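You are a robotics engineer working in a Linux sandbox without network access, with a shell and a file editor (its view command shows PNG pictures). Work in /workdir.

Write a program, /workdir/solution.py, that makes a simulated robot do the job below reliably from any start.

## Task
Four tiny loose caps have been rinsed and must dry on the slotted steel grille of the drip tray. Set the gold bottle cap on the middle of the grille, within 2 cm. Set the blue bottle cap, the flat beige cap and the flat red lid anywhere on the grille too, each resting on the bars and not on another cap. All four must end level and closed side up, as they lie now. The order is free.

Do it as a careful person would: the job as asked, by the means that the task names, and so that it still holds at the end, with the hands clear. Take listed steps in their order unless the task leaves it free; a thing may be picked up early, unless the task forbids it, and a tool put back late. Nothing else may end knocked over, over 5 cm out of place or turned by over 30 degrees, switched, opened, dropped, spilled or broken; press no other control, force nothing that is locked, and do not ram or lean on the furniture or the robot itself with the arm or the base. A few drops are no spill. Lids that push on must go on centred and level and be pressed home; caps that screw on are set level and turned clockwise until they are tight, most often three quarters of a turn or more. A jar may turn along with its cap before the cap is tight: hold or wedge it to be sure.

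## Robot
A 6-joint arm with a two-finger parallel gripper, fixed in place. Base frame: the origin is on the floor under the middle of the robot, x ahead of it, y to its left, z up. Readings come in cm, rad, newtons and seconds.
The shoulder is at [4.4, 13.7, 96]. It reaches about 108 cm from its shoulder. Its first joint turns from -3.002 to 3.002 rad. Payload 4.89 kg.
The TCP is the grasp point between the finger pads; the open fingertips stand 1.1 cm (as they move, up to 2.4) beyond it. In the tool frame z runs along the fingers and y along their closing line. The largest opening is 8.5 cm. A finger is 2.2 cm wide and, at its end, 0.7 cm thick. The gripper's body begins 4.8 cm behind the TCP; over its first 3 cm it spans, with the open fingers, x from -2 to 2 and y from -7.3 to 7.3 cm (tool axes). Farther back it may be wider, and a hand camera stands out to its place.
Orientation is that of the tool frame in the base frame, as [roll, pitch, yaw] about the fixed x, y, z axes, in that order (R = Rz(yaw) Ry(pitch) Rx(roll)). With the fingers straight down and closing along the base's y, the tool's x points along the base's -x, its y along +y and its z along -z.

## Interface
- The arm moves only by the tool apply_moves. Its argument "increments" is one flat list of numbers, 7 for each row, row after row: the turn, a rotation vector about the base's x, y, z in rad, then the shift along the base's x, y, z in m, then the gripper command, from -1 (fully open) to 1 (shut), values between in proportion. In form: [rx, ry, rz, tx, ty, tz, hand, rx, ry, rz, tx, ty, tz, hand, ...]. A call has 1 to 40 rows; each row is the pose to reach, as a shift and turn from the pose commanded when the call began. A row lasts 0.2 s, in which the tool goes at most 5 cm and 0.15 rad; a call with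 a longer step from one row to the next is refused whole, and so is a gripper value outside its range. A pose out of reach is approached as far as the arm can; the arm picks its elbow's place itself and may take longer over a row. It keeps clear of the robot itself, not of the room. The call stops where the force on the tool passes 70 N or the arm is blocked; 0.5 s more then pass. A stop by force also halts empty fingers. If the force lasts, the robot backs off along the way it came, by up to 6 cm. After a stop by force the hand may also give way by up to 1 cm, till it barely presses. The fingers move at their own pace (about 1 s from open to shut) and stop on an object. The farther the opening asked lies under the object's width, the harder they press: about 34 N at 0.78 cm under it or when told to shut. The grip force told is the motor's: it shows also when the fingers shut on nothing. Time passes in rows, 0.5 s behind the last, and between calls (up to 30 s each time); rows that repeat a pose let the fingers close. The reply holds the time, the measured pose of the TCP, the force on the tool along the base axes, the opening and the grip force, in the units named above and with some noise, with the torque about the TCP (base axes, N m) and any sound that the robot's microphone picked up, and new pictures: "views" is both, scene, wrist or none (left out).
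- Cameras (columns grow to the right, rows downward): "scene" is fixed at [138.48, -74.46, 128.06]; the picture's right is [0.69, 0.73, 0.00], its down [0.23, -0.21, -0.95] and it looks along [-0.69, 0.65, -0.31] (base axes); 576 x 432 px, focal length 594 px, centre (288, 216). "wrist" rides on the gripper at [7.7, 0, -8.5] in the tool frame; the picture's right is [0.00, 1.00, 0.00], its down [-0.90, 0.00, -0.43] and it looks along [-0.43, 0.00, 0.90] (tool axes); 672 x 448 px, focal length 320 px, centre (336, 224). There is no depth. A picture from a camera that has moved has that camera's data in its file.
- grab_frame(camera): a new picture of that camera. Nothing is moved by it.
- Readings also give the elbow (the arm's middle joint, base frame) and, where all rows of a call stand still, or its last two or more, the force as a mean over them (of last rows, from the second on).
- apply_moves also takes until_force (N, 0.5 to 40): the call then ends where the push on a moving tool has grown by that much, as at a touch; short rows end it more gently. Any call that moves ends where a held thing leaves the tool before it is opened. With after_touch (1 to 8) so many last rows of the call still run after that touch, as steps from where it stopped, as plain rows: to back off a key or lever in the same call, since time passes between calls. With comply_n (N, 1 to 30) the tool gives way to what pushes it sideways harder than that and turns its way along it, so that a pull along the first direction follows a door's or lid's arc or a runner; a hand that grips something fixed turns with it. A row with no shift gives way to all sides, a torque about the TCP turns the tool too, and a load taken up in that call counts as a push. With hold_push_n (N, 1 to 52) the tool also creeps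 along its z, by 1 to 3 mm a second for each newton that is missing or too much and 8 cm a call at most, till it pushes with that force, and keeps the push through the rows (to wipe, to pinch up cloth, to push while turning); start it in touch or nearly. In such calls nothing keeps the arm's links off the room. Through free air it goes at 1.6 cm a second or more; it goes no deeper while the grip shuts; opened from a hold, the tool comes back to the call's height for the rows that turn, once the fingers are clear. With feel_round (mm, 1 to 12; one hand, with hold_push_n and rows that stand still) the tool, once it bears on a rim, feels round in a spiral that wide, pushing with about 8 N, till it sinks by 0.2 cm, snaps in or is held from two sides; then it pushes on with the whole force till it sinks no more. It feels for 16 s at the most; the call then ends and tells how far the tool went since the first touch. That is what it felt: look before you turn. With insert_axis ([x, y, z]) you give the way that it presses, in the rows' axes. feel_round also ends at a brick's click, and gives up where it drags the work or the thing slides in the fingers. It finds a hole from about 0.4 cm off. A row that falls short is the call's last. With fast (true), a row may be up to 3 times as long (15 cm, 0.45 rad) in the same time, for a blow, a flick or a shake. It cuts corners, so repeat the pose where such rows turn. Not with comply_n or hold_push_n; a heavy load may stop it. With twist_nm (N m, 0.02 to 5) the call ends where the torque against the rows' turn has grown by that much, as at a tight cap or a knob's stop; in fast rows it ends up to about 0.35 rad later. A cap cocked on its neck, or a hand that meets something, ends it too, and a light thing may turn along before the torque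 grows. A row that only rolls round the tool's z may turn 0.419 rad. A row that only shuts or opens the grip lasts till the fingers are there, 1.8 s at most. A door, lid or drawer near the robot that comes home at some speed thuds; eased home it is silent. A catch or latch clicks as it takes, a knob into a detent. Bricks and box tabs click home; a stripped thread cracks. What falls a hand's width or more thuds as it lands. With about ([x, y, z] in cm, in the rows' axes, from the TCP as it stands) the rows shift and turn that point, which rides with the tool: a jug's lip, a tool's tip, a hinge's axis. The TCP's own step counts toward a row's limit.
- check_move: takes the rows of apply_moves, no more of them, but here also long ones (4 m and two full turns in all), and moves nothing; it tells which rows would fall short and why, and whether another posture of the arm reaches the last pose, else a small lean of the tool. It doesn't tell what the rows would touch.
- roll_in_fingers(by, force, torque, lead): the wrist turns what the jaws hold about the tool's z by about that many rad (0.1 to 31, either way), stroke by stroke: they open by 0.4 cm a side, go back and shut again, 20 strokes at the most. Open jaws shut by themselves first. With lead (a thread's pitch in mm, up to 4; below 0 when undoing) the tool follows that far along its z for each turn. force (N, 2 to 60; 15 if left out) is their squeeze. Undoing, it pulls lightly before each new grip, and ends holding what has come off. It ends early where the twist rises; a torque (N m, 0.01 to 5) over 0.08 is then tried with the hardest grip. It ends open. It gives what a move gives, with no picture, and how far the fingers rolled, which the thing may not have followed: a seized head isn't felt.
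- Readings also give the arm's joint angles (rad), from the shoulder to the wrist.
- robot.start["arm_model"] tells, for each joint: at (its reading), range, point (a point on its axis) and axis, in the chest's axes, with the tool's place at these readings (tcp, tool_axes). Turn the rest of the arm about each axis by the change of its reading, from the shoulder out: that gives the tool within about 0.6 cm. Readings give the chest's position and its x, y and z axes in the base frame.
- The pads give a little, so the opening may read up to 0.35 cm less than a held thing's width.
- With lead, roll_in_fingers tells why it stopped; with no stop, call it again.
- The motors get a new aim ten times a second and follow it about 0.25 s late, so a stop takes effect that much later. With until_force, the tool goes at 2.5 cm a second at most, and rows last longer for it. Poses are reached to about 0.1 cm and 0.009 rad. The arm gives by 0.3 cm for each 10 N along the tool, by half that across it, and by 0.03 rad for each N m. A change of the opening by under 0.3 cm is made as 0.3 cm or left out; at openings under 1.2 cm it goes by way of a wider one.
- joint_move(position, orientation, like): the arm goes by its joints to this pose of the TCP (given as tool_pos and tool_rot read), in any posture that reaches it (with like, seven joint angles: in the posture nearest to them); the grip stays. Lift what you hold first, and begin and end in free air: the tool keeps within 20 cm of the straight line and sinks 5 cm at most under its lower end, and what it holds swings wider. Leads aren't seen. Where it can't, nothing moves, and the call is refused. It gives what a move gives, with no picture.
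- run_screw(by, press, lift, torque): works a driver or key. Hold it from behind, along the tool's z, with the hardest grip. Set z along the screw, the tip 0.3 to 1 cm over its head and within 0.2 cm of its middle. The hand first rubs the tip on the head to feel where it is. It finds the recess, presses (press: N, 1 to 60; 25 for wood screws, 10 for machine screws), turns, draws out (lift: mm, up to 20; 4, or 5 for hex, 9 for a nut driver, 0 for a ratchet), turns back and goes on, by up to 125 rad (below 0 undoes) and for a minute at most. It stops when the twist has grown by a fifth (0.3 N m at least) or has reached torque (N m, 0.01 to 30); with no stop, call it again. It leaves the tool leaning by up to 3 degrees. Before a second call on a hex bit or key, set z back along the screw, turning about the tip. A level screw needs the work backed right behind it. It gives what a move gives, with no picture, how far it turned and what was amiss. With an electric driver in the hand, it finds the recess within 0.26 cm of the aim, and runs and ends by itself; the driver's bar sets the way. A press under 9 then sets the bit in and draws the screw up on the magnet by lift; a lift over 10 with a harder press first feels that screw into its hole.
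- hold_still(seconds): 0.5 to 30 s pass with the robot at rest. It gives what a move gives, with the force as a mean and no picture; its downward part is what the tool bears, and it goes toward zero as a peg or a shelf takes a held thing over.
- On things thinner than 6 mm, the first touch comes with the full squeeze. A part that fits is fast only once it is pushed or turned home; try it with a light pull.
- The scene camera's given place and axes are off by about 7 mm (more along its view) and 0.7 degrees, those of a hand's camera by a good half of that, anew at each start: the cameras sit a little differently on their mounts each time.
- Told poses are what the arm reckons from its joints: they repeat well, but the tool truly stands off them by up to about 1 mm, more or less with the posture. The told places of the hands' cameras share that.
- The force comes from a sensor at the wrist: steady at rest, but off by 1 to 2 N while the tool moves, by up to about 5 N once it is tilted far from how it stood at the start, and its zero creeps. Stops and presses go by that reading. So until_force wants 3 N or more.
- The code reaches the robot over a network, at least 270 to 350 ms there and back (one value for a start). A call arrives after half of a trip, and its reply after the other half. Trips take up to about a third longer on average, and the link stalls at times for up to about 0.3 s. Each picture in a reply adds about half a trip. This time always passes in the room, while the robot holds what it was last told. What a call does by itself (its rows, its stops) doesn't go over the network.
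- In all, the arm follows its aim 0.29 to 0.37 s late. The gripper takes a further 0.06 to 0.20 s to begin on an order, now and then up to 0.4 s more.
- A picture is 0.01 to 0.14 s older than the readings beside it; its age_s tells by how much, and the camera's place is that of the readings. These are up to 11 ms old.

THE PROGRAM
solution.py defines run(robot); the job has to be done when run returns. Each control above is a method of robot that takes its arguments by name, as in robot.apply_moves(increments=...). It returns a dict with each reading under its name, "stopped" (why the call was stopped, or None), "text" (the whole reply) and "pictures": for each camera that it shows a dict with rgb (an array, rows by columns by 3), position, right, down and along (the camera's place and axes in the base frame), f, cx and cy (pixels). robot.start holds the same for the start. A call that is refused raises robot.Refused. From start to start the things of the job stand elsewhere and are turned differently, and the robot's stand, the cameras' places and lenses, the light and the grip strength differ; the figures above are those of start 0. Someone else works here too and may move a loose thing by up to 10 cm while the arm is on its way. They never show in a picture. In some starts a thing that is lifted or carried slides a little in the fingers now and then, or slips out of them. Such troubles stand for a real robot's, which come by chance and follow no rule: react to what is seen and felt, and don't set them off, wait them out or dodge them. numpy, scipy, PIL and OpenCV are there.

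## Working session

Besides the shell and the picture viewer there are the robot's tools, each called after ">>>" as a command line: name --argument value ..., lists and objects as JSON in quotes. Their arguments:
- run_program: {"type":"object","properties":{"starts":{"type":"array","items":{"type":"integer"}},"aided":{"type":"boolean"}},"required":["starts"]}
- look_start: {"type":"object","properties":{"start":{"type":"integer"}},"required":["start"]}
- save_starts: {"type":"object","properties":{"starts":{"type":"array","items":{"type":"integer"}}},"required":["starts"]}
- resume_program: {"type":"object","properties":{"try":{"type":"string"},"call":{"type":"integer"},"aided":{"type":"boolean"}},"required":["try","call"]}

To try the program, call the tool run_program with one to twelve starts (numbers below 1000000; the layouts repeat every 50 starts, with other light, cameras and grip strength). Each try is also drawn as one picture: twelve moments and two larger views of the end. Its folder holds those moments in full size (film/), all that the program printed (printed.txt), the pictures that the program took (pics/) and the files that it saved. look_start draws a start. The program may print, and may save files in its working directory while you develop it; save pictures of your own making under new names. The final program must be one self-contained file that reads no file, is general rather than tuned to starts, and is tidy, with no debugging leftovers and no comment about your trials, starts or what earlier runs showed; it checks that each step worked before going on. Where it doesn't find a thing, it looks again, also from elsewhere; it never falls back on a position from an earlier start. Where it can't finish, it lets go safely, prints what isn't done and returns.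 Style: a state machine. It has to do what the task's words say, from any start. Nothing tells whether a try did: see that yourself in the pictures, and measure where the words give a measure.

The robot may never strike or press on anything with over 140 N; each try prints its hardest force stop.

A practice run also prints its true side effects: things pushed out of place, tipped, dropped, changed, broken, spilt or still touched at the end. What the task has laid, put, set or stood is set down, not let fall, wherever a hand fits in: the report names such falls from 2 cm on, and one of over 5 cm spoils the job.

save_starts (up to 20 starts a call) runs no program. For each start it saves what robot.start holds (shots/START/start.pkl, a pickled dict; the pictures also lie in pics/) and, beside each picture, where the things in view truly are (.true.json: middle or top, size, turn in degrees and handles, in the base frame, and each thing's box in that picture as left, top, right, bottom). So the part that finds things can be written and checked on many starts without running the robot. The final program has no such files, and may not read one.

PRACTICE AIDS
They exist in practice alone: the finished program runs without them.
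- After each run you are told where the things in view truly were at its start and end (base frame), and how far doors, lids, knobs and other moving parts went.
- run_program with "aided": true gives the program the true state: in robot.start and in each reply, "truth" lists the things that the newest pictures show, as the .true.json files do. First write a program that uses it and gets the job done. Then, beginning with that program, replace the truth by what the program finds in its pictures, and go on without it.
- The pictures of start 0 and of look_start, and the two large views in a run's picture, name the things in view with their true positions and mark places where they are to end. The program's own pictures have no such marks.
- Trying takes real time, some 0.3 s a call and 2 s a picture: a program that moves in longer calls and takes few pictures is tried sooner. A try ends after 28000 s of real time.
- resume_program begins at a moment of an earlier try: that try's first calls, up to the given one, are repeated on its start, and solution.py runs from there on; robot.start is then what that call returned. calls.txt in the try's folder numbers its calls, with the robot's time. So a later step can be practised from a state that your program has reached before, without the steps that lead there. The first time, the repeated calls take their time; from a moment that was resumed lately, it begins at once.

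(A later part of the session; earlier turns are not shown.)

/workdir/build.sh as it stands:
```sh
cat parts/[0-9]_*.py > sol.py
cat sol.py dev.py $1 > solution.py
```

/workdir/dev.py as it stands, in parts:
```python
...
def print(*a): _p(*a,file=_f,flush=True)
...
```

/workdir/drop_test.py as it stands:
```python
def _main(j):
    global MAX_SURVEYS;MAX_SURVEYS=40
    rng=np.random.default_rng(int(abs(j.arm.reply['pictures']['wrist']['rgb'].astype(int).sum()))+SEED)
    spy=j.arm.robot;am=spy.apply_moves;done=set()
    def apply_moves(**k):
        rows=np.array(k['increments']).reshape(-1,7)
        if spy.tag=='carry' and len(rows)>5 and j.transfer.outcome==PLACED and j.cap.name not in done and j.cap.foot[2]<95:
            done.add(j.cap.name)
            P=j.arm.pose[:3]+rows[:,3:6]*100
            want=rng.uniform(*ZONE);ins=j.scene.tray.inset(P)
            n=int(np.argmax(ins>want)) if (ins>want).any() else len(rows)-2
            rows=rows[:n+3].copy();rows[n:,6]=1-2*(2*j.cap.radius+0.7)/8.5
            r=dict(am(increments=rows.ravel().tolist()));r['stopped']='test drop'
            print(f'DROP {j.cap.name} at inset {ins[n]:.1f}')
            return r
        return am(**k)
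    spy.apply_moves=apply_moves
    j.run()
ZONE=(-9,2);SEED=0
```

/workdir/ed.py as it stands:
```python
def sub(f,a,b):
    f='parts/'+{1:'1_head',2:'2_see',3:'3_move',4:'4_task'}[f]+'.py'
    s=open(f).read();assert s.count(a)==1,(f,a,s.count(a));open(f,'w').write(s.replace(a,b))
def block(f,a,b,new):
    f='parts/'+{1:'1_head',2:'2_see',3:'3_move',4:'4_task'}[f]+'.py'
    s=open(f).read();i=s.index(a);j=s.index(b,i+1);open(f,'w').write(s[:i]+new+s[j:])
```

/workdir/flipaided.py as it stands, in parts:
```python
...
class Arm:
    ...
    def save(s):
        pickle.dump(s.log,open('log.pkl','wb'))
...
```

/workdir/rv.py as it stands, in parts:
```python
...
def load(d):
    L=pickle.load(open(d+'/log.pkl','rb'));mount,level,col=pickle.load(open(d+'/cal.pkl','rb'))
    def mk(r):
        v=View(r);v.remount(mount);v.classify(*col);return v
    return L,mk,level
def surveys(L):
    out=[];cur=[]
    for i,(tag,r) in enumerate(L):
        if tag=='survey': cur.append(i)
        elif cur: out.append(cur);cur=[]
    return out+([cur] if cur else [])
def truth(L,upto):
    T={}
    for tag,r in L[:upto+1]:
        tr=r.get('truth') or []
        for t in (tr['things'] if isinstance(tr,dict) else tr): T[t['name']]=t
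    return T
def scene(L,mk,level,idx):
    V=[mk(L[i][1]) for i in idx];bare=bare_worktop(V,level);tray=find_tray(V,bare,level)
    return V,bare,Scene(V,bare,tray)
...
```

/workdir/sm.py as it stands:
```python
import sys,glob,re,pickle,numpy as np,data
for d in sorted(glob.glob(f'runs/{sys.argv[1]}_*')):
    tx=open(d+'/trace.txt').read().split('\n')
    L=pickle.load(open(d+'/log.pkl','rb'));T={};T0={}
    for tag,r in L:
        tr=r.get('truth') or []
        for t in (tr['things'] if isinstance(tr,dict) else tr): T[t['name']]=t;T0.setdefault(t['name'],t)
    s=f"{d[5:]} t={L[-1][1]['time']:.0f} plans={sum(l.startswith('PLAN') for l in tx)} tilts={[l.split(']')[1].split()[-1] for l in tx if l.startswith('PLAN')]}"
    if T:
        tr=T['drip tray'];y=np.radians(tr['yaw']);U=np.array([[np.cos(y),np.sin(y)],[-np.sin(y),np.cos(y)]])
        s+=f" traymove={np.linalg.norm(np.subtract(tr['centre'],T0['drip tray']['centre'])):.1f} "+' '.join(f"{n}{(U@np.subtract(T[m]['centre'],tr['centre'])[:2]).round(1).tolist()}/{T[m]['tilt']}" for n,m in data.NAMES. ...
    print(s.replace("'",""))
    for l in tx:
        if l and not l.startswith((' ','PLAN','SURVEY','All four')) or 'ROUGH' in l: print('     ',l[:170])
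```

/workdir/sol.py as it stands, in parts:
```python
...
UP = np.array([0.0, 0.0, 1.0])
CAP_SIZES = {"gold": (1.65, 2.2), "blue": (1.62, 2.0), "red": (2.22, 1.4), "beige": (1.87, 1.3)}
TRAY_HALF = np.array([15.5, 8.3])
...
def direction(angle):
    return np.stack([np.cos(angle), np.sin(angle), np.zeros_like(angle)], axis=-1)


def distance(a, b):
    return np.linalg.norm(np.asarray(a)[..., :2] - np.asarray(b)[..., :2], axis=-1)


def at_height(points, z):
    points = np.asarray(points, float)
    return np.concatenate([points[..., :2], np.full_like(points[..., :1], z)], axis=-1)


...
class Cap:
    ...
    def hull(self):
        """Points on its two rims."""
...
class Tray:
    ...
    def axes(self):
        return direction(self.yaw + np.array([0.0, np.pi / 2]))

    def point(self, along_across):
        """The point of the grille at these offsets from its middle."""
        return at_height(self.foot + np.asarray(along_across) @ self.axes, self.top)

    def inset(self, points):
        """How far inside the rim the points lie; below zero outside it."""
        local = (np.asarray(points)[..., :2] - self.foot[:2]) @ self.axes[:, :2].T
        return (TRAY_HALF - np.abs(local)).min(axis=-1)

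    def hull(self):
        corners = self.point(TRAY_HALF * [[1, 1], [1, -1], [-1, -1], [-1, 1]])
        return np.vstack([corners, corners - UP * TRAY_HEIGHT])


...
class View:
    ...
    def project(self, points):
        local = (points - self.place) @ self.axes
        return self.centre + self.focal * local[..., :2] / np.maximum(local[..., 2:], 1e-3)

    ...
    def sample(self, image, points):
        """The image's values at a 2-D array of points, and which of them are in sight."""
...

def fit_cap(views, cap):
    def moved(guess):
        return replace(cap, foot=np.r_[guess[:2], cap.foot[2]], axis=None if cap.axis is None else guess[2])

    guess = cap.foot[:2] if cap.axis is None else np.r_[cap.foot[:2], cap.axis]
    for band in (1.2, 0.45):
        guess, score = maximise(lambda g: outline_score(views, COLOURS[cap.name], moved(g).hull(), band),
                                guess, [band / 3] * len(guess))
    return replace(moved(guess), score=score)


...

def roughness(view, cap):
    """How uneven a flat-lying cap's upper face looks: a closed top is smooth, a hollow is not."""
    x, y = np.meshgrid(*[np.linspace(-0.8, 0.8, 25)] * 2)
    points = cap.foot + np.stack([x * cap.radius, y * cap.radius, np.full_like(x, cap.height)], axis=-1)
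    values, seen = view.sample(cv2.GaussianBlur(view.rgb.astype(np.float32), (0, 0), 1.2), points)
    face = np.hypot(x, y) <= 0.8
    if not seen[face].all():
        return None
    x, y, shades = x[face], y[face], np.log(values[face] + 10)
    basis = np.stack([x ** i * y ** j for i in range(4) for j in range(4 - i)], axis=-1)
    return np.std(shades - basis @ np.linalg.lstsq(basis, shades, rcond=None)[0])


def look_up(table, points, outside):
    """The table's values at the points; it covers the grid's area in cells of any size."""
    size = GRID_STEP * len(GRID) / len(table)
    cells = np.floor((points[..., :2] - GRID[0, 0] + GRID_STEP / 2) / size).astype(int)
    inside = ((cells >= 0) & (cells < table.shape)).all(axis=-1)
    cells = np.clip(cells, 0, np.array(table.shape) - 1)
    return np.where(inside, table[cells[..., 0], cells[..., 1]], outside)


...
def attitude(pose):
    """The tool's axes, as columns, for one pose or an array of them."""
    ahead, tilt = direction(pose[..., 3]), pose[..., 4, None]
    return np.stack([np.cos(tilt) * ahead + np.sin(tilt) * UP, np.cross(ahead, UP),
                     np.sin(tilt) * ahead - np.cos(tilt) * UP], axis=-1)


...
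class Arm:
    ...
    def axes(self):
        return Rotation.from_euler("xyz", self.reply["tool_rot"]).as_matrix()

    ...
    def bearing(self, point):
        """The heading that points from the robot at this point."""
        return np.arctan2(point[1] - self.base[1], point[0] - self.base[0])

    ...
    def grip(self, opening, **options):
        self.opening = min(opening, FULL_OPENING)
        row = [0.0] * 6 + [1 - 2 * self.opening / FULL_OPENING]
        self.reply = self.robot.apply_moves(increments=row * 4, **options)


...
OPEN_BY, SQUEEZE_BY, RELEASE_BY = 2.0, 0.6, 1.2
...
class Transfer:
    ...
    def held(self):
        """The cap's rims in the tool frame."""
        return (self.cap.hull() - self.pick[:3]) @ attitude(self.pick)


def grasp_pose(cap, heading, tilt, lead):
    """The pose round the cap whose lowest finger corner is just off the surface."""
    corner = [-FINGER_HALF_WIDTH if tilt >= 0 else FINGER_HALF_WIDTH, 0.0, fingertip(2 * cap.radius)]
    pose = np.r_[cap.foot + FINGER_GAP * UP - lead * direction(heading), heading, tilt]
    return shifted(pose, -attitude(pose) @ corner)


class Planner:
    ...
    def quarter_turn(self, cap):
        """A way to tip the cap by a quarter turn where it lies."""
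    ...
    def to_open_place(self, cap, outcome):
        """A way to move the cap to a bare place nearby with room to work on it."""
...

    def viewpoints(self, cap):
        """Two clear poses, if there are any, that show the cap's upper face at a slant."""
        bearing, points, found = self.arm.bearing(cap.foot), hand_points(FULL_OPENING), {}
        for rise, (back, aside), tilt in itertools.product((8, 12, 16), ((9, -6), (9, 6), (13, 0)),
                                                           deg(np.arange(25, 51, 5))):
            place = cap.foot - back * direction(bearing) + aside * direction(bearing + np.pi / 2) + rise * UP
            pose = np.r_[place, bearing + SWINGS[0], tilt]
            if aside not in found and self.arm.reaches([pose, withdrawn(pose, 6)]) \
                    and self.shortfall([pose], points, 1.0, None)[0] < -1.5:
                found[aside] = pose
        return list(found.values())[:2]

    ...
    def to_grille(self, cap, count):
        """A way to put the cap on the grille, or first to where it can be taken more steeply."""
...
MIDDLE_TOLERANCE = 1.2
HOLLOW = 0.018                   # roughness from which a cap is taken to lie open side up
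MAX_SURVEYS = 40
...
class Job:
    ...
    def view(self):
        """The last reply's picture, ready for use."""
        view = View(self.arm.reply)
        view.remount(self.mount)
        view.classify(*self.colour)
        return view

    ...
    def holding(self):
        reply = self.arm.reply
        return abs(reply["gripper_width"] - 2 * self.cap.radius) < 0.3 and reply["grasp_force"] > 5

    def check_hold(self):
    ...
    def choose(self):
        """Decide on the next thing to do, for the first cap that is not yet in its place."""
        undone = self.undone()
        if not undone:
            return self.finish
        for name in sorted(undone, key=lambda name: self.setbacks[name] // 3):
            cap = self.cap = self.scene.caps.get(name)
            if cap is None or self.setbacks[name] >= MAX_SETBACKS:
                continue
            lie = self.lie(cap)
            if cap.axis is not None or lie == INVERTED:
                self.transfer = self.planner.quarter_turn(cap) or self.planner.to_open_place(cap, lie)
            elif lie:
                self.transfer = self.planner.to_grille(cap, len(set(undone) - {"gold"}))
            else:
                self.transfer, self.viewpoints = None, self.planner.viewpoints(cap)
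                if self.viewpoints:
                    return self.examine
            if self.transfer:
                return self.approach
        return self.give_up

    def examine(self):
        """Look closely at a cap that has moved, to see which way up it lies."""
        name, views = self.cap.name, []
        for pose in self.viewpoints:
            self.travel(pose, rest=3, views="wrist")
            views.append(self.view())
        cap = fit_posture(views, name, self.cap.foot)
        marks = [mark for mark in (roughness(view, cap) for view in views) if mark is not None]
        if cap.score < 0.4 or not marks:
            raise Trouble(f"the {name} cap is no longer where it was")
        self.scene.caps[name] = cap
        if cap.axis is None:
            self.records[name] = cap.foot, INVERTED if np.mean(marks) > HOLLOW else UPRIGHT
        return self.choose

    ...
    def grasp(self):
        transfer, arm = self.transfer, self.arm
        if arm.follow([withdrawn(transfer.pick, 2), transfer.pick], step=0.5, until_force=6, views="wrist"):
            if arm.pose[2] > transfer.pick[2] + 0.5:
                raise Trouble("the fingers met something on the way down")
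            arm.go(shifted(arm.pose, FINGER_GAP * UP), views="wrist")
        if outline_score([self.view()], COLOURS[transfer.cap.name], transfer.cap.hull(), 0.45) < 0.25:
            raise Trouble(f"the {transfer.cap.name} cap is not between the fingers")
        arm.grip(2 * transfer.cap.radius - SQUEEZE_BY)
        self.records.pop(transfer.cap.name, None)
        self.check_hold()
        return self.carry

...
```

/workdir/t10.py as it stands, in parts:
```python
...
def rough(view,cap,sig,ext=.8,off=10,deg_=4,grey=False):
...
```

```bash
cd /workdir && cat > t11.py <<'E'
import sys,re
from rv import *
from multiprocessing import Pool
exec(open('t10.py').read().split('lab=')[0].split("'rb'))\n")[1])
def job(d):
    L,mk,level=load(d);out=[]
    for i,(tag,r) in enumerate(L):
        if tag not in('approach','examine') or 'wrist' not in (r.get('pictures') or {}): continue
        tr=r.get('truth') or [];tr=tr['things'] if isinstance(tr,dict) else tr;v=None
        for n,m in data.NAMES.items():
            for t in tr:
                if t['name']!=m or not(t['tilt']<3 or t['tilt']>177): continue
                v=v or mk(r);c=Cap(n,np.array(t['centre'])-UP*CAP_SIZES[n][1]/2)
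                if np.linalg.norm(c.middle-v.place)>26 or not v.sample(v.grey,c.hull()[None])[1].all(): continue
                c=fit_cap([v],c)
                if c.score<.4: continue
                out.append((d[5:],i,n,t['tilt']>90,c.foot[2]>95,rough(v,c,1.5,.75,30,2,True),rough(v,c,1.5,.75,30,3,True),rough(v,c,1.2)))
    return out
if __name__=='__main__':
    D=sorted(sum([glob.glob(f'runs/{a}_*') for a in sys.argv[1:]],[]))
    O=sum(Pool(4).map(job,D),[])
    for n in CAP_SIZES:
        for inv in (False,True):
            x=[o for o in O if o[2]==n and o[3]==inv];A=np.array([o[5:] for o in x])
            if len(x): print(n,inv,len(x),np.percentile(A,[0,2,50] if inv else [50,98,100],axis=0).T.round(3).tolist(),(min if inv else max)(x,key=lambda o:o[5])[:2])
E
nproc; python t11.py 010 011 012 013 014
```

```text
2
gold False 149 [[0.049, 0.145, 0.176], [0.033, 0.087, 0.1], [0.034, 0.085, 0.092]] ('014_start54', 32)
gold True 14 [[0.057, 0.059, 0.096], [0.03, 0.034, 0.061], [0.05, 0.05, 0.067]] ('014_start51', 51)
blue False 125 [[0.018, 0.048, 0.053], [0.008, 0.021, 0.028], [0.013, 0.027, 0.031]] ('010_start10', 32)
blue True 8 [[0.049, 0.052, 0.085], [0.029, 0.031, 0.058], [0.072, 0.073, 0.102]] ('014_start59', 71)
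red False 212 [[0.009, 0.084, 0.089], [0.007, 0.038, 0.046], [0.011, 0.044, 0.049]] ('010_start10', 53)
red True 22 [[0.075, 0.075, 0.1], [0.037, 0.04, 0.052], [0.059, 0.06, 0.076]] ('011_start20', 263)
beige False 218 [[0.005, 0.023, 0.028], [0.003, 0.011, 0.012], [0.005, 0.01, 0.011]] ('010_start20', 76)
beige True 32 [[0.078, 0.083, 0.092], [0.024, 0.024, 0.038], [0.026, 0.026, 0.047]] ('011_start19', 368)
```

```bash
cd /workdir && cat > t12.py <<'E'
from rv import *
from PIL import Image
T=[]
def crop(v,c):
    p=v.project(c.middle);r=int(v.focal*c.radius/np.linalg.norm(c.middle-v.place)*1.7)
    return cv2.resize(cv2.getRectSubPix(v.rgb,(2*r,2*r),tuple(map(float,p))),(110,110))
for d,i,n in [('014_start54',32,'gold'),('014_start54',31,'gold'),('010_start10',32,'blue'),('010_start10',53,'red'),('010_start10',52,'red'),('010_start20',76,'beige'),('014_start51',51,'gold'),('014_start59',71,'blue'),('011_start20',263,'red'),('011_start19',368,'beige')]:
    L,mk,level=load('runs/'+d);t=truth(L,i)[data.NAMES[n]];T.append(crop(mk(L[i][1]),Cap(n,np.array(t['centre'])-UP*CAP_SIZES[n][1]/2)))
S=pickle.load(open('rough.pkl','rb'))
for k in range(0,60,2): T.append(crop(S[k+10][2][k//2%2],S[k+10][3]))
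Image.fromarray(np.vstack([np.hstack(T[i:i+10]) for i in range(0,40,10)])).save('v/a.png')
E
python t12.py
```

```text
(no output)
```

View /workdir/v/a.png

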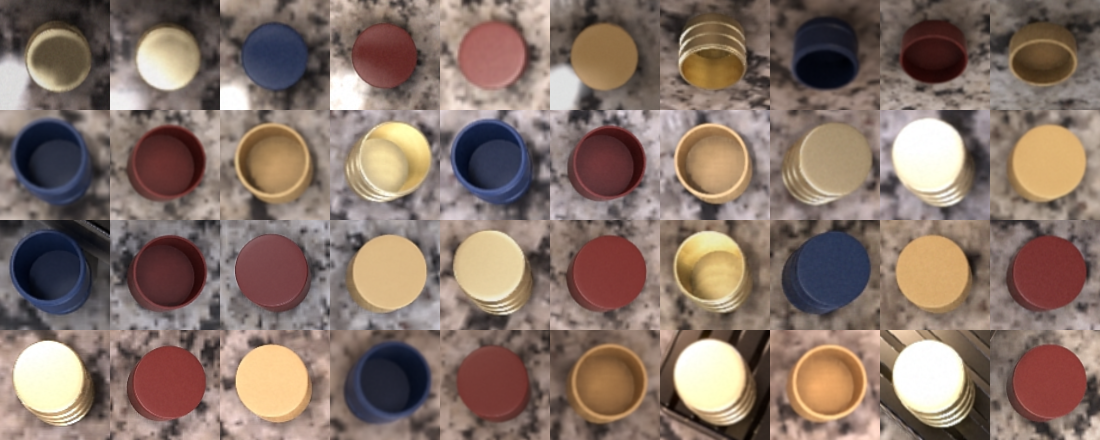

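```bash
cd /workdir && cat > e2.py <<'E'
from ed import *
block(2,'def roughness','def look_up','''def roughness(view, cap):
    """How unevenly a flat-lying cap's upper face is shaded: a closed top is even, a hollow is not."""
    x, y = np.meshgrid(*[np.linspace(-0.75, 0.75, 25)] * 2)
    points = cap.foot + np.stack([x * cap.radius, y * cap.radius, np.full_like(x, cap.height)], axis=-1)
    values, seen = view.sample(cv2.GaussianBlur(view.rgb.astype(np.float32), (0, 0), 1.5), points)
    face = np.hypot(x, y) <= 0.75
    if not seen[face].all():
        return None
    shades, plane = np.log(values[face].mean(axis=-1) + 30), np.c_[x[face], y[face], np.ones(face.sum())]
    return np.std(shades - plane @ np.linalg.lstsq(plane, shades, rcond=None)[0])


''')
sub(4,'HOLLOW = 0.018                   #','HOLLOW = 0.035                  #')
sub(4,'np.mean(marks) > HOLLOW','min(marks) > HOLLOW')
sub(3,'''        return (self.cap.hull() - self.pick[:3]) @ attitude(self.pick)
''','''        return (self.cap.hull() - self.pick[:3]) @ attitude(self.pick)

    @property
    def widths(self):
        """The least and the most that the fingers may measure across the cap."""
        radius, length = CAP_SIZES[self.cap.name]
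        askew = self.cap.axis is not None and abs(np.sin(self.pick[3] - self.cap.axis)) > 0.05
        return (length, np.hypot(2 * radius, length)) if askew else (2 * radius, 2 * radius)
''')
sub(3,'''    def viewpoints(self, cap):''','''    def out_of_corner(self, cap):
        """A way to move a cap that lies on its side where it can only be taken askew."""
        transfer = self.to_open_place(replace(cap, axis=None), None)
        return transfer and replace(transfer, cap=cap)

    def viewpoints(self, cap):''')
sub(4,'''                self.transfer = self.planner.quarter_turn(cap) or self.planner.to_open_place(cap, lie)
''','''                self.transfer = (self.planner.quarter_turn(cap) or self.planner.to_open_place(cap, lie)
                                 or self.planner.out_of_corner(cap))
''')
sub(4,'''        reply = self.arm.reply
        return abs(reply["gripper_width"] - 2 * self.cap.radius) < 0.3 and reply["grasp_force"] > 5
''','''        least, most = self.transfer.widths
        return least - 0.3 < self.arm.reply["gripper_width"] < most + 0.3
''')
sub(4,'arm.grip(2 * transfer.cap.radius - SQUEEZE_BY)','arm.grip(transfer.widths[0] - SQUEEZE_BY)')
E
python e2.py && sh build.sh drop_test.py && cat > t13.py <<'E'
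from rv import *
S=pickle.load(open('rough.pkl','rb'))
r=np.sort([min(roughness(v,c) for v in V) for _,_,V,c in S]);print(r.round(3))
E
python t13.py; cat > t14.py <<'E'
import sys,time
from rv import *
class Rb: pass
for d in sys.argv[1:]:
    L,mk,level=load(d);idx=surveys(L)[0]
    V,bare,S=scene(L,mk,level,idx);rb=Rb();rb.start=L[0][1];P=Planner(Arm(rb),S);tr=S.tray
    print(d,tr.foot.round(),round(np.degrees(tr.yaw)))
    S.caps={}
    for name in('blue','beige'):
      for gap in (-.15,.5):
        r=CAP_SIZES[name][0]+gap;out=[]
        for o in [(x,s*(8.3+r)) for s in(1,-1) for x in(-12,0,12)]+[(s*(15.5+r),0) for s in(1,-1)]:
            foot=at_height(tr.point(o),level);c=Cap(name,foot);S.caps={name:c}
            nrm=(np.array([0,np.sign(o[1])]) if abs(o[0])<13 else np.array([np.sign(o[0]),0]))@tr.axes
            a=(np.degrees(np.arctan2(-nrm[1],-nrm[0])-P.arm.bearing(foot))+180)%360-180
            t=time.time();x=P.to_grille(c,1)
            out.append(f"{foot[0]:.0f}/{a:.0f}:{'-' if x is None else x.outcome[0]+str(round(np.degrees(x.pick[4])))}")
        print('  ',name,gap,' '.join(out))
E
python t14.py runs/013_start12 runs/013_start13 runs/013_start22 runs/013_start18
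```

```text
[0.002 0.002 0.002 0.002 0.002 0.002 0.003 0.003 0.003 0.003 0.003 0.003
 0.003 0.003 0.003 0.003 0.003 0.003 0.003 0.003 0.003 0.003 0.003 0.003
 0.004 0.004 0.004 0.004 0.004 0.004 0.004 0.004 0.004 0.004 0.004 0.004
 0.004 0.005 0.005 0.005 0.005 0.005 0.006 0.006 0.006 0.007 0.008 0.081
 0.082 0.084 0.086 0.087 0.088 0.089 0.089 0.089 0.089 0.089 0.09  0.091
 0.091 0.091 0.091 0.092 0.093 0.094 0.095 0.099 0.1   0.101 0.102]
runs/013_start12 [108.  -8.  93.] 47
   blue -0.15 92/-36:s-30 101/-42:s-30 109/-47:- 107/150:- 115/145:- 123/140:- 119/-135:- 96/60:s30
   blue 0.5 92/-37:s-30 100/-43:s-30 108/-48:- 107/150:- 115/145:- 123/140:- 120/-136:- 96/60:s30
   beige -0.15 92/-37:s-30 100/-42:s-30 109/-47:- 107/150:- 115/145:- 123/140:- 119/-135:- 96/60:s30
   beige 0.5 92/-37:s-30 100/-43:s-30 108/-48:- 107/150:- 115/145:- 124/140:- 120/-136:- 95/60:s30
runs/013_start13 [ 95. -19.  93.] 153
   blue -0.15 101/82:- 90/81:- 79/80:s20 110/-108:- 99/-110:- 88/-113:c0 79/-18:s-20 110/168:-
   blue 0.5 101/83:- 90/82:- 79/81:s20 110/-109:- 99/-111:- 89/-114:s20 79/-18:s10 110/168:-
   beige -0.15 101/83:- 90/82:- 79/80:s10 110/-108:- 99/-111:- 88/-114:s10 79/-18:s10 110/168:-
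   beige 0.5 101/83:- 90/82:- 79/81:s20 110/-109:- 99/-111:- 89/-114:s20 79/-18:s20 111/168:-
runs/013_start22 [105.  -5.  93.] 2
   blue -0.15 93/-91:- 105/-91:- 117/-90:- 94/102:- 106/101:- 118/100:- 122/-176:- 88/6:s20
   blue 0.5 93/-91:- 105/-91:- 117/-91:- 94/102:- 106/101:- 118/100:- 123/-176:- 88/6:s45
   beige -0.15 93/-91:- 105/-91:- 117/-91:- 94/102:- 106/101:- 118/100:- 122/-176:- 88/6:s20
   beige 0.5 93/-91:- 105/-91:- 117/-91:- 94/103:- 106/101:- 118/100:- 123/-176:- 87/6:s20
runs/013_start18 [98. -6. 93.] 92
   blue -0.15 88/15:s20 88/6:s20 87/-2:s-20 108/-168:- 107/-175:- 107/178:- 97/-95:- 98/106:-
   blue 0.5 88/15:s50 87/6:s40 87/-2:s20 109/-168:- 108/-175:- 108/178:- 97/-95:- 98/106:-
   beige -0.15 88/15:s20 88/6:s20 87/-2:s-20 108/-168:- 108/-175:- 107/178:- 97/-95:- 98/106:-
   beige 0.5 87/15:s20 87/7:s20 87/-2:s50 109/-168:- 108/-175:- 108/178:- 97/-95:- 98/107:-
```

>>> run_program --starts '[54,63,62,67,72,77]' --aided true

```text
start 54: the program ran to its end; ended at 489 s after 170 calls; force stops 0; side effects: none; picture: runs/015_start54/film.png
truly, at the start (base frame, cm): olive oil bottle cap middle [66.0, 12.0, 94.1], turned -90.0 degrees; drip tray middle [91.0, -17.0, 94.8], turned 73.0 degrees; seasoned salt jar cap middle [66.0, -27.0, 93.6], turned -90.0 degrees; white wine vinegar bottle cap middle [66.0, -14.0, 94.0], turned -90.0 degrees; curry powder jar lid middle [66.0, -1.0, 93.7], turned -90.0 degrees; dip dish middle [88.0, -51.0, 94.5], turned -90.0 degrees; ramekin middle [92.0, -40.0, 95.3], turned -90.0 degrees
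truly, at the end (base frame, cm): olive oil bottle cap middle [90.8, -17.3, 97.8], turned -107.0 degrees; drip tray middle [91.0, -17.0, 94.8], turned 73.0 degrees; seasoned salt jar cap middle [83.8, -26.7, 97.3], turned -88.0 degrees; white wine vinegar bottle cap middle [91.6, -29.1, 97.7], turned -90.0 degrees; curry powder jar lid middle [92.7, -10.2, 97.4], turned -123.0 degrees; seasoned salt jar middle [80.0, 23.2, 96.5], turned -28.0 degrees

start 63: the program ran to its end; ended at 926 s after 314 calls; force stops 0; side effects: none; picture: runs/015_start63/film.png
truly, at the start (base frame, cm): olive oil bottle cap middle [66.0, 12.0, 94.1], turned -90.0 degrees; drip tray middle [94.5, -18.9, 94.8], turned -27.0 degrees; seasoned salt jar cap middle [66.0, -27.0, 93.6], turned -90.0 degrees; white wine vinegar bottle cap middle [66.0, -14.0, 94.0], turned -90.0 degrees; curry powder jar lid middle [66.0, -1.0, 93.7], turned -90.0 degrees
truly, at the end (base frame, cm): olive oil bottle cap middle [94.6, -19.2, 97.8], turned 21.0 degrees; drip tray middle [94.5, -18.9, 94.8], turned -27.0 degrees; seasoned salt jar cap middle [86.4, -19.4, 97.3], turned -79.0 degrees; white wine vinegar bottle cap middle [102.8, -23.3, 97.7], turned -105.0 degrees; curry powder jar lid middle [89.9, -12.3, 97.4], turned -96.0 degrees; curry powder jar middle [83.4, 23.1, 98.5], turned -126.0 degrees

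start 62: the program ran to its end; ended at 669 s after 232 calls; force stops 0; side effects: none; picture: runs/015_start62/film.png
truly, at the start (base frame, cm): olive oil bottle cap middle [66.0, 17.0, 94.1], turned -90.0 degrees; drip tray middle [107.4, -8.3, 94.8], turned 47.0 degrees; seasoned salt jar cap middle [66.0, -22.0, 93.6], turned -90.0 degrees; white wine vinegar bottle cap middle [66.0, -9.0, 94.0], turned -90.0 degrees; curry powder jar lid middle [66.0, 4.0, 93.7], turned -90.0 degrees
truly, at the end (base frame, cm): olive oil bottle cap middle [107.6, -8.3, 97.8], turned -97.0 degrees; drip tray middle [107.4, -8.3, 94.8], turned 47.0 degrees; seasoned salt jar cap middle [97.2, -13.9, 97.3], turned -71.0 degrees; white wine vinegar bottle cap middle [109.3, -0.2, 97.7], turned 179.0 degrees; curry powder jar lid middle [102.8, -18.9, 97.4], turned -106.0 degrees
truly, parts that move: kitchen scale tare button slides from 0 (shut) to 2 (open) mm: -0 at the start, -0 to -0 on the way, -0 at the end; grinder head turns from 0 (shut) to 360 (open) degrees: -0 at the start, -0 to -0 on the way, -0 at the end

start 67: the program ran to its end; ended at 852 s after 294 calls; force stops 0; side effects: none; picture: runs/015_start67/film.png
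truly, at the start (base frame, cm): olive oil bottle cap middle [71.0, 17.0, 94.1], turned -90.0 degrees; drip tray middle [105.5, 1.8, 94.8], turned 102.0 degrees; seasoned salt jar cap middle [71.0, -22.0, 93.6], turned -90.0 degrees; white wine vinegar bottle cap middle [71.0, -9.0, 94.0], turned -90.0 degrees; curry powder jar lid middle [71.0, 4.0, 93.7], turned -90.0 degrees
truly, at the end (base frame, cm): olive oil bottle cap middle [105.8, 1.5, 97.8], turned -99.0 degrees; drip tray middle [105.5, 1.8, 94.8], turned 102.0 degrees; seasoned salt jar cap middle [100.7, 6.0, 97.3], turned -63.0 degrees; white wine vinegar bottle cap middle [107.4, -5.5, 97.7], turned 67.0 degrees; curry powder jar lid middle [103.6, 12.3, 97.4], turned 125.0 degrees; curry powder jar middle [87.2, 17.5, 98.5], turned 66.0 degrees

start 72: the program ran to its end; ended at 879 s after 329 calls; force stops 0; side effects: none; picture: runs/015_start72/film.png
truly, at the start (base frame, cm): olive oil bottle cap middle [71.0, 12.0, 94.1], turned -90.0 degrees; drip tray middle [104.8, -4.9, 94.8], turned 2.0 degrees; seasoned salt jar cap middle [71.0, -27.0, 93.6], turned -90.0 degrees; white wine vinegar bottle cap middle [71.0, -14.0, 94.0], turned -90.0 degrees; curry powder jar lid middle [71.0, -1.0, 93.7], turned -90.0 degrees
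truly, at the end (base frame, cm): olive oil bottle cap middle [105.1, -4.8, 97.8], turned 29.0 degrees; drip tray middle [104.8, -4.9, 94.8], turned 2.0 degrees; seasoned salt jar cap middle [94.1, -5.4, 97.3], turned -73.0 degrees; white wine vinegar bottle cap middle [99.6, -9.2, 97.7], turned -23.0 degrees; curry powder jar lid middle [99.5, -1.2, 97.4], turned -92.0 degrees
truly, parts that move: grinder head turns from 0 (shut) to 360 (open) degrees: -0 at the start, -0 to -0 on the way, -0 at the end

start 77: the program ran to its end; ended at 780 s after 274 calls; force stops 0; side effects: none; picture: runs/015_start77/film.png
truly, at the start (base frame, cm): olive oil bottle cap middle [66.0, 17.0, 94.1], turned -90.0 degrees; drip tray middle [104.3, -7.3, 94.8], turned -39.0 degrees; seasoned salt jar cap middle [66.0, -22.0, 93.6], turned -90.0 degrees; white wine vinegar bottle cap middle [66.0, -9.0, 94.0], turned -90.0 degrees; curry powder jar lid middle [66.0, 4.0, 93.7], turned -90.0 degrees
truly, at the end (base frame, cm): olive oil bottle cap middle [106.8, -12.0, 97.8], turned -133.0 degrees; drip tray middle [106.8, -12.1, 94.8], turned -38.0 degrees; seasoned salt jar cap middle [97.9, -5.0, 97.3], turned -73.0 degrees; white wine vinegar bottle cap middle [105.0, -5.4, 97.7], turned 177.0 degrees; curry powder jar lid middle [100.1, -11.8, 97.4], turned -101.0 degrees
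```

```bash
cd /workdir && python sm2.py 015 | sed 's/r0\.0[0-9]* r0\.[0-9]*/R/g'; python sm.py 015 | grep "^015" | sed 's/tilts=.*traymove/traymove/'
```

```text
== 015_start54
[10 gold in-23.4  s0.71 t20. >set] 
  gold @ -4.9: R [30 gold in-6.0  s0.67 t20. >set] [50 blue in-16.5  s0.86 t20. >set] 
  blue @ -5.4: R [70 blue in-7.1  s0.85 t20. >set] [90 red in-19.9  s0.85 t20. >set] 
  red @ -2.4: R [110 red in-3.9  s0.84 t20. >set] [130 beige in-12.7  s0.87 t20. >set] 
  beige @ -4.3: R [150 beige in-4.8  s0.88 t20. >set]
== 015_start62
[10 gold in-39.5  s0.8 t40. >set] 
  gold @ -7.5: R [30 gold in-5.8  s0.73 t40. >set] [50 blue in-22.5  s0.87 t40. >set] 
  blue @ -0.5: r0.1321 r0.0892 [70 blue in-10.3  s0.77 t20. >open] [90 blue in-16.4  s0.77 t-35. >None] [110 blue in-16.7 side s0.78 t-35. >None] R [132 blue in-16.9  s0.83 t40. >set] [152 red in-30.6  s0.87 t30. >set] 
  red @ -6.6: R [172 red in-7.2  s0.87 t30. >set] [192 beige in-21.8  s0.87 t20. >set] 
  beige @ -4.4: R [212 beige in-6.4  s0.85 t20. >set]
== 015_start63
[10 gold in-24.1  s0.72 t20. >set] 
  gold @ -2.3: r0.1349 r0.0828 [30 gold in-2.1  s0.69 t20. >open] [50 gold in-7.7  s0.75 t-35. >None] [70 gold in-7.6 side s0.64 t-35. >None] R [92 gold in-7.8  s0.7 t20. >set] [112 blue in-12.4  s0.86 t30. >set] 
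  blue @ -4.4: [130 blue in-6.8 side s0.85 t20. >None] [150 blue in-6.2 side s0.75 t-35. >None] r0.1329 r0.0917 [172 blue in-6.5  s0.73 t-35. >None] [192 blue in-6.5 side s0.74 t-35. >None] R [214 blue in-6.5  s0.79 t30. >set] [234 red in-18.1  s0.84 t20. >set] 
  red @ -6.8: R [254 red in-8.3  s0.85 t20. >set] [274 beige in-11.8  s0.84 t20. >set] 
  beige @ -8.9: R [294 beige in-10.6  s0.86 t20. >set]
== 015_start67
[10 gold in-22.2  s0.73 t35. >set] 
  gold @ -7.7: R [30 gold in-5.5  s0.7 t35. >set] [50 blue in-28.0  s0.87 t35. >set] 
  blue @ -0.6: r0.1322 r0.0857 [70 blue in-7.3  s0.76 t20. >open] [90 blue in-12.5  s0.75 t-35. >None] [110 blue in-12.2 side s0.79 t-35. >None] R [132 blue in-12.2  s0.84 t35. >set] [152 red in-25.2  s0.87 t30. >set] 
  red @ -0.5: r0.1248 r0.1031 [172 red in-5.8  s0.77 t20. >open] [192 red in-14.9  s0.79 t-35. >None] [212 red in-14.7 side s0.86 t-35. >None] R [234 red in-14.6  s0.87 t30. >set] [254 beige in-30.6  s0.88 t25. >set] 
  beige @ -6.2: R [274 beige in-6.7  s0.85 t25. >set]
== 015_start72
[10 gold in-18.0  s0.73 t30. >set] 
  gold @ 0.5: r0.1739 r0.1088 [30 gold in-4.2  s0.79 t-30. >open] {30 Trouble in approach: no clear way for the hand.} [41 gold in-4.3  s0.79 t-30. >open] {54 Trouble in survey: a move ended early (it fell short).} {58 Trouble in survey: a move ended early (it fell short).} {62 Trouble in survey: a move ended early (it fell short).} {66 Trouble in survey: a move ended early (it fell short).} {70 Trouble in survey: a move ended early (it fell short).} {74 Trouble in survey: a move ended early (it fell short).} {78 Trouble in survey: a move ended early (it fell short).} {82 Trouble in survey: a move ended early (it fell short).} {86 Trouble in survey: a move ended early (it fell short).} {90 Trouble in survey: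 a move ended early (it fell short).} {94 Trouble in survey: a move ended early (it fell short).} [105 gold in-6.9  s0.82 t-35. >None] [125 gold in-7.1 side s0.75 t-35. >None] R [147 gold in-7.2  s0.68 t30. >set] [167 blue in-19.0  s0.86 t25. >set] 
  blue @ -3.2: r0.1278 r0.0939 [187 blue in-8.1  s0.76 t-35. >None] [207 blue in-7.7 side s0.85 t-35. >None] R [229 blue in-7.5  s0.86 t25. >set] [249 red in-18.4  s0.89 t20. >set] 
  red @ -4.3: R [269 red in-6.2  s0.87 t20. >set] [289 beige in-19.3  s0.88 t20. >set] 
  beige @ 1.7: R [309 beige in1.0  s0.85 t20. >set]
== 015_start77
[10 gold in-29.9  s0.79 t30. >set] 
  gold @ -2.2: r0.1644 r0.1038 [30 gold in-6.9  s0.81 t-35. >None] [50 gold in-7.2 side s0.76 t-35. >None] R [72 gold in-7.4  s0.76 t35. >set] [92 blue in-18.6  s0.87 t30. >set] 
  blue @ 0.6: r0.1406 r0.084 [112 blue in-6.9  s0.75 t20. >open] [132 blue in-12.2  s0.74 t-35. >None] [152 blue in-11.9 side s0.79 t-35. >None] R [174 blue in-11.8  s0.84 t30. >set] [194 red in-26.4  s0.84 t25. >set] 
  red @ -5.8: R [214 red in-5.5  s0.81 t25. >set] [234 beige in-25.1  s0.89 t20. >set] 
  beige @ -7.7: R [254 beige in-8.4  s0.84 t20. >set]
015_start54 t=489 plans=8 traymove=0.0 gold[-0.3, 0.1]/0 blue[-11.4, -4.1]/0 red[7.0, 0.4]/0 beige[-11.4, 4.0]/0
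015_start62 t=668 plans=11 traymove=0.0 gold[0.1, -0.1]/0 blue[7.2, 4.1]/0 red[-10.9, -3.9]/0 beige[-11.1, 3.6]/0
015_start63 t=926 plans=15 traymove=0.0 gold[0.2, -0.2]/0 blue[9.4, -0.2]/0 red[-7.1, 3.8]/0 beige[-7.0, -4.1]/0
015_start67 t=852 plans=14 traymove=0.0 gold[-0.4, -0.2]/0 blue[-7.5, -0.3]/0 red[10.7, -0.3]/0 beige[5.1, 3.8]/0
015_start72 t=878 plans=14 traymove=0.0 gold[0.3, 0.1]/0 blue[-5.3, -4.1]/0 red[-5.2, 3.9]/0 beige[-10.7, -0.1]/0
015_start77 t=780 plans=13 traymove=5.4 gold[-0.1, 0.1]/0 blue[-5.5, 4.2]/0 red[-5.5, -3.9]/0 beige[-11.4, 0.1]/0
```

```bash
cd /workdir && cat > t15.py <<'E'
import pickle,numpy as np,sys
for d in sys.argv[1:]:
    L=pickle.load(open(f'runs/{d}/log.pkl','rb'));o=None
    for i,(tag,r) in enumerate(L):
        tr=r.get('truth') or [];tr=tr['things'] if isinstance(tr,dict) else tr
        for t in tr:
            if t['name']=='drip tray':
                if o is not None and np.linalg.norm(np.subtract(o,t['centre']))>.15: print(d,i,tag,o,t['centre'],t['yaw'],'tcp',L[i-1][1]['tool_pos'],r['tool_pos'],r['contact_force'])
                o=t['centre']
E
python t15.py 015_start77; sed -n 17,24p runs/015_start77/trace.txt | cut -c1-200; python - <<'E'
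import pickle,numpy as np
L=pickle.load(open('/workdir/runs/015_start72/log.pkl','rb'))
for i in list(range(28,35))+list(range(41,64))+list(range(92,100)):
    tag,r=L[i];print(i,tag,r['tool_pos'],np.round(r['tool_rot'],2).tolist(),np.round(r['joint angles'],2).tolist(),[l[:150] for l in r['text'].split('\n')[12:] if not l.startswith(('chest','stopped'))] or '')
print([(j['range']) for j in L[0][1]['arm_model']['joints']] if 'joints' in L[0][1]['arm_model'] else L[0][1]['arm_model'].keys())
E
grep -n "^PLAN" runs/015_start72/trace.txt | sed -n 2,4p
```

```text
015_start77 16 carry [104.3, -7.3, 94.8] [105.9, -10.4, 94.8] -38.0 tcp [65.69, 16.81, 97.42] [92.33, -0.02, 101.17] [0.4, -0.8, -0.1]
015_start77 17 retreat [105.9, -10.4, 94.8] [106.8, -12.1, 94.8] -38.0 tcp [92.33, -0.02, 101.17] [92.31, -0.0, 101.17] [0.6, -0.5, 0.4]
      15 carry 51.3 [65.69, 16.81, 97.42] F [0.7, -0.7, -0.2] w 3.33 18.3  
      16 carry 56.1 [92.33, -0.02, 101.17] F [0.4, -0.8, -0.1] w 4.03 0.0  
DROP gold at inset -2.2
Trouble in carry: a move ended early (test drop).
      17 retreat 58.5 [92.31, -0.0, 101.17] F [0.6, -0.5, 0.4] w 4.54 0.0  
   MOVED drip tray [105.9, -10.4, 94.8] [106.8, -12.1, 94.8] 0
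      18 retreat 60.2 [91.55, -0.08, 104.14] F [0.8, -1.1, -0.5] w 4.54 0.2  
      19 retreat 61.8 [90.2, -0.42, 110.18] F [0.8, -0.8, 0.0] w 4.54 0.0  
28 survey [64.01, -5.99, 124.02] [3.14, -0.56, 0.04] [-0.44, -0.1, 0.0, 1.64, 2.05, 1.33, 2.73] 
29 examine [94.7, 0.88, 100.86] [-3.14, -0.44, 0.21] [-0.19, 0.78, 0.0, 0.98, 2.16, 1.4, 2.77] 
30 examine [93.76, 12.86, 100.94] [3.14, -0.43, 0.22] [-0.04, 0.78, 0.0, 0.98, 2.18, 1.46, 2.9] 
31 retreat [93.17, 12.75, 103.93] [3.14, -0.43, 0.22] [-0.04, 0.75, 0.0, 0.96, 2.12, 1.46, 2.9] 
32 retreat [91.92, 12.4, 109.95] [3.14, -0.43, 0.22] [-0.04, 0.7, 0.0, 0.89, 2.01, 1.46, 2.9] 
33 retreat [89.09, 11.8, 123.89] [-3.14, -0.44, 0.22] [-0.05, 0.66, 0.0, 0.59, 1.67, 1.45, 2.89] 
34 survey [83.96, 6.03, 124.05] [3.14, -0.7, 0.17] [-0.16, 0.34, 0.0, 1.22, 2.23, 1.37, 2.89] 
41 survey [63.96, -6.01, 124.05] [3.14, -0.56, 0.04] [-0.44, -0.1, 0.0, 1.64, 2.04, 1.33, 2.73] 
42 approach [100.24, 9.05, 104.84] [3.14, 0.52, 2.66] [0.01, 1.0, 0.0, 0.51, 1.98, 1.81, 0.44] 
43 approach [101.11, 8.47, 99.85] [-3.14, 0.53, 2.66] [0.01, 1.03, 0.0, 0.59, 2.09, 1.81, 0.43] 
44 grasp [101.85, 7.89, 95.82] [-3.14, 0.53, 2.66] [0.0, 1.07, 0.0, 0.61, 2.15, 1.81, 0.43] 
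45 grasp [101.89, 7.98, 95.85] [-3.14, 0.52, 2.66] [0.0, 1.08, 0.0, 0.6, 2.14, 1.8, 0.43] 
46 carry [101.89, 7.97, 97.33] [-3.14, 0.52, 2.66] [0.0, 1.07, 0.0, 0.57, 2.1, 1.8, 0.43] 
47 carry [84.61, 10.55, 97.36] [3.14, 0.52, 1.48] [0.12, 0.88, 0.0, 0.78, 1.55, 2.08, 1.8] 
48 set_down [84.61, 10.57, 96.47] [3.14, 0.53, 1.48] [0.12, 0.88, 0.0, 0.8, 1.56, 2.08, 1.81] 
49 set_down [84.63, 10.65, 95.84] [-3.14, 0.52, 1.48] [0.12, 0.89, 0.0, 0.81, 1.58, 2.08, 1.8] 
50 retreat [84.63, 10.64, 95.84] [-3.14, 0.52, 1.48] [0.12, 0.89, 0.0, 0.81, 1.58, 2.08, 1.8] 
51 retreat [84.66, 11.43, 98.82] [-3.14, 0.52, 1.48] [0.12, 0.88, 0.0, 0.74, 1.5, 2.08, 1.81] 
52 retreat [84.77, 12.85, 104.79] [3.14, 0.52, 1.48] [0.14, 0.92, 0.0, 0.52, 1.31, 2.08, 1.83] 
53 retreat [84.88, 14.21, 110.26] [3.14, 0.52, 1.48] [0.16, 1.08, 0.0, 0.05, 1.0, 2.08, 1.85] 
54 survey [84.72, 13.92, 110.37] [3.14, 0.5, 1.46] [0.15, 1.09, 0.0, 0.03, 0.98, 2.05, 1.86] 
55 retreat [84.58, 14.01, 110.68] [3.14, 0.5, 1.46] [0.15, 1.09, 0.0, 0.02, 0.98, 2.05, 1.86] 
56 retreat [84.48, 14.03, 110.97] [3.14, 0.5, 1.46] [0.15, 1.08, 0.0, 0.02, 0.97, 2.05, 1.86] 
57 retreat [84.35, 14.1, 111.39] [3.13, 0.5, 1.46] [0.15, 1.08, 0.0, 0.02, 0.97, 2.06, 1.86] 
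58 survey [84.26, 13.9, 111.48] [3.13, 0.48, 1.44] [0.14, 1.07, 0.0, 0.02, 0.97, 2.03, 1.87] 
59 retreat [84.14, 13.96, 111.7] [3.13, 0.48, 1.44] [0.14, 1.07, 0.0, 0.02, 0.97, 2.03, 1.87] 
60 retreat [84.11, 13.94, 111.95] [3.12, 0.48, 1.44] [0.14, 1.07, 0.0, 0.02, 0.97, 2.03, 1.87] 
61 retreat [83.98, 14.0, 112.22] [3.12, 0.48, 1.44] [0.14, 1.06, 0.0, 0.02, 0.96, 2.03, 1.87] 
62 survey [83.92, 13.88, 112.4] [3.12, 0.46, 1.43] [0.14, 1.05, 0.0, 0.03, 0.97, 2.02, 1.88] 
63 retreat [83.79, 13.86, 112.46] [3.12, 0.46, 1.43] [0.14, 1.03, 0.0, 0.08, 0.99, 2.02, 1.88] 
92 retreat [81.27, 12.87, 117.14] [3.12, 0.29, 1.3] [0.08, 0.96, 0.0, 0.05, 0.93, 1.85, 1.93] 
93 retreat [81.21, 12.92, 117.35] [3.12, 0.29, 1.3] [0.08, 0.97, 0.0, 0.02, 0.91, 1.85, 1.93] 
94 survey [81.14, 12.53, 117.55] [3.13, 0.24, 1.26] [0.06, 0.95, 0.0, 0.06, 0.93, 1.8, 1.95] 
95 retreat [81.06, 12.63, 117.67] [3.13, 0.24, 1.26] [0.06, 0.93, 0.0, 0.09, 0.94, 1.8, 1.95] 
96 retreat [80.95, 12.6, 117.86] [3.13, 0.24, 1.26] [0.06, 0.93, 0.0, 0.08, 0.94, 1.8, 1.95] 
97 retreat [80.96, 12.61, 118.09] [3.12, 0.24, 1.26] [0.06, 0.95, 0.0, 0.04, 0.92, 1.8, 1.95] 
98 survey [83.94, 5.99, 123.99] [-3.14, -0.7, 0.17] [-0.16, 0.34, 0.0, 1.23, 2.24, 1.36, 2.89] 
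99 survey [84.06, -19.99, 123.97] [-3.14, -0.7, -0.04] [-0.51, 0.41, 0.0, 1.12, 2.17, 1.27, 2.77] 
dict_keys(['at', 'range', 'point', 'axis', 'slides', 'tcp', 'tool_axes'])
38:PLAN gold [102.2   8.2  95.9] [142. -30.] [84.6 10.6 95.9] [ 85. -30.] open side up 2.3
52:PLAN gold [102.2   8.1  95.9] [152. -30.] [84.6 10.6 95.9] [ 85. -30.] open side up 2.3
131:PLAN gold [84.6 10.5 95.8] [ 95. -35.] [84.9  7.7 95.5] [95. 55.] None 0.0
```

```bash
cd /workdir && cat > e3.py <<'E'
from ed import *
sub(2,'''def fit_cap(views, cap):''','''def tray_shift(view, tray):
    """How far the tray has moved, as far as the bars in one close picture tell."""
    cell, most = 0.125, 11
    along, across = (np.arange(-half - most, half + most, cell) for half in TRAY_HALF)
    points = tray.point(np.stack(np.meshgrid(along, across, indexing="ij"), axis=-1))
    image, seen = view.sample(cv2.GaussianBlur(view.grey.astype(np.float32), (0, 0), 1.5), points)
    strengths = cv2.cornerEigenValsAndVecs(np.log(image + 10), 15, 3)[..., :2]
    striped = strengths.min(axis=-1) < 0.1 * strengths.max(axis=-1)
    evidence = np.where(striped, 1.0, -1.0) * ndimage.binary_erosion(seen, iterations=4)
    covered = ndimage.uniform_filter(evidence, np.round(2 * TRAY_HALF / cell).astype(int), mode="constant")
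    merit = covered * 4 * TRAY_HALF.prod() - 3.0 * distance(points, tray.foot)
    return points[np.unravel_index(merit.argmax(), merit.shape)] - tray.point([0, 0])


def fit_cap(views, cap):''')
E
python e3.py; sh build.sh; cat > t16.py <<'E'
import sys,re
from rv import *
H=[]
for d in sorted(sum([glob.glob(f'runs/{a}_*') for a in sys.argv[1:]],[])):
    L,mk,level=load(d)
    for i,(tag,r) in enumerate(L[:-1]):
        if tag=='carry' and L[i+1][0]=='set_down' and 'wrist' in (r.get('pictures') or {}):
            t=truth(L,i)['drip tray'];v=mk(r);v.maps={};v.rgb=None
            H.append((d[5:],i,v,Tray(np.r_[t['centre'][:2],level],np.radians(t['yaw'])),np.array(r['tool_pos'])))
pickle.dump(H,open('hover.pkl','wb'));print(len(H))
E
python t16.py 010 012 013; cat > t17.py <<'E'
from rv import *
import time
H=pickle.load(open('hover.pkl','rb'));rng=np.random.default_rng(0);Z=[];M=[];t=time.time()
for d,i,v,tr,p in H:
    s=tray_shift(v,tr);Z.append((np.linalg.norm(s),d,i,(tr.axes@s).round(1).tolist()))
    for k in range(3):
        m=direction(rng.uniform(0,6.3))*rng.uniform(3,10);old=replace(tr,foot=tr.foot-m,yaw=tr.yaw+rng.uniform(-.15,.15))
        if old.inset(p)<3.5: continue
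        s=tray_shift(v,old);M.append(tr.axes@(s-m))
print('still',np.percentile([z[0] for z in Z],[50,90,98,100]).round(1),sorted(Z)[-5:]);M=np.abs(M)
print('moved',len(M),np.percentile(M,[50,80,95,100],axis=0).T.round(1),time.time()-t)
E
python t17.py
```

```text
116
still [1.3 3.  4.2 4.9] [(np.float64(4.003826294933385), '013_start25', 17, [4.0, -0.2]), (np.float64(4.14683614337485), '013_start14', 59, [-4.1, -0.4]), (np.float64(4.250294107470683), '013_start12', 121, [4.3, -0.1]), (np.float64(4.250294107470687), '013_start27', 17, [-4.3, -0.1]), (np.float64(4.879100839294063), '012_start8', 59, [4.9, 0.2])]
moved 165 [[ 2.4  4.6  8.9 12.3]
 [ 0.4  0.8  1.4 10.5]] 9.072588443756104
```

```bash
cd /workdir && cat > t18.py <<'E'
from rv import *
import sys
from PIL import Image
H=pickle.load(open('hover.pkl','rb'));T=[]
for d,i,v,tray,p in H:
    if (d,i) not in [('013_start25',17),('013_start14',59),('013_start12',121),('012_start8',59),('013_start27',17)]: continue
    cell, most = 0.125, 6
    along, across = (np.arange(-half - most, half + most, cell) for half in TRAY_HALF)
    points = tray.point(np.stack(np.meshgrid(along, across, indexing="ij"), axis=-1))
    image, seen = v.sample(cv2.GaussianBlur(v.grey.astype(np.float32), (0, 0), 1.5), points)
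    st = cv2.cornerEigenValsAndVecs(np.log(image + 10), 15, 3)[..., :2]
    a=np.dstack([image*seen]*3).astype(np.uint8);b=np.dstack([np.clip(1-3*st.min(-1)/(st.max(-1)+1e-12),0,1)*255*seen]*3).astype(np.uint8)
    for m in (a,b): cv2.rectangle(m,(48,48),(m.shape[1]-48,m.shape[0]-48),(255,0,0))
    T.append(np.vstack([a,b]))
Image.fromarray(np.hstack(T)).save('v/a.png')
E
python t18.py
```

```text
(no output)
```

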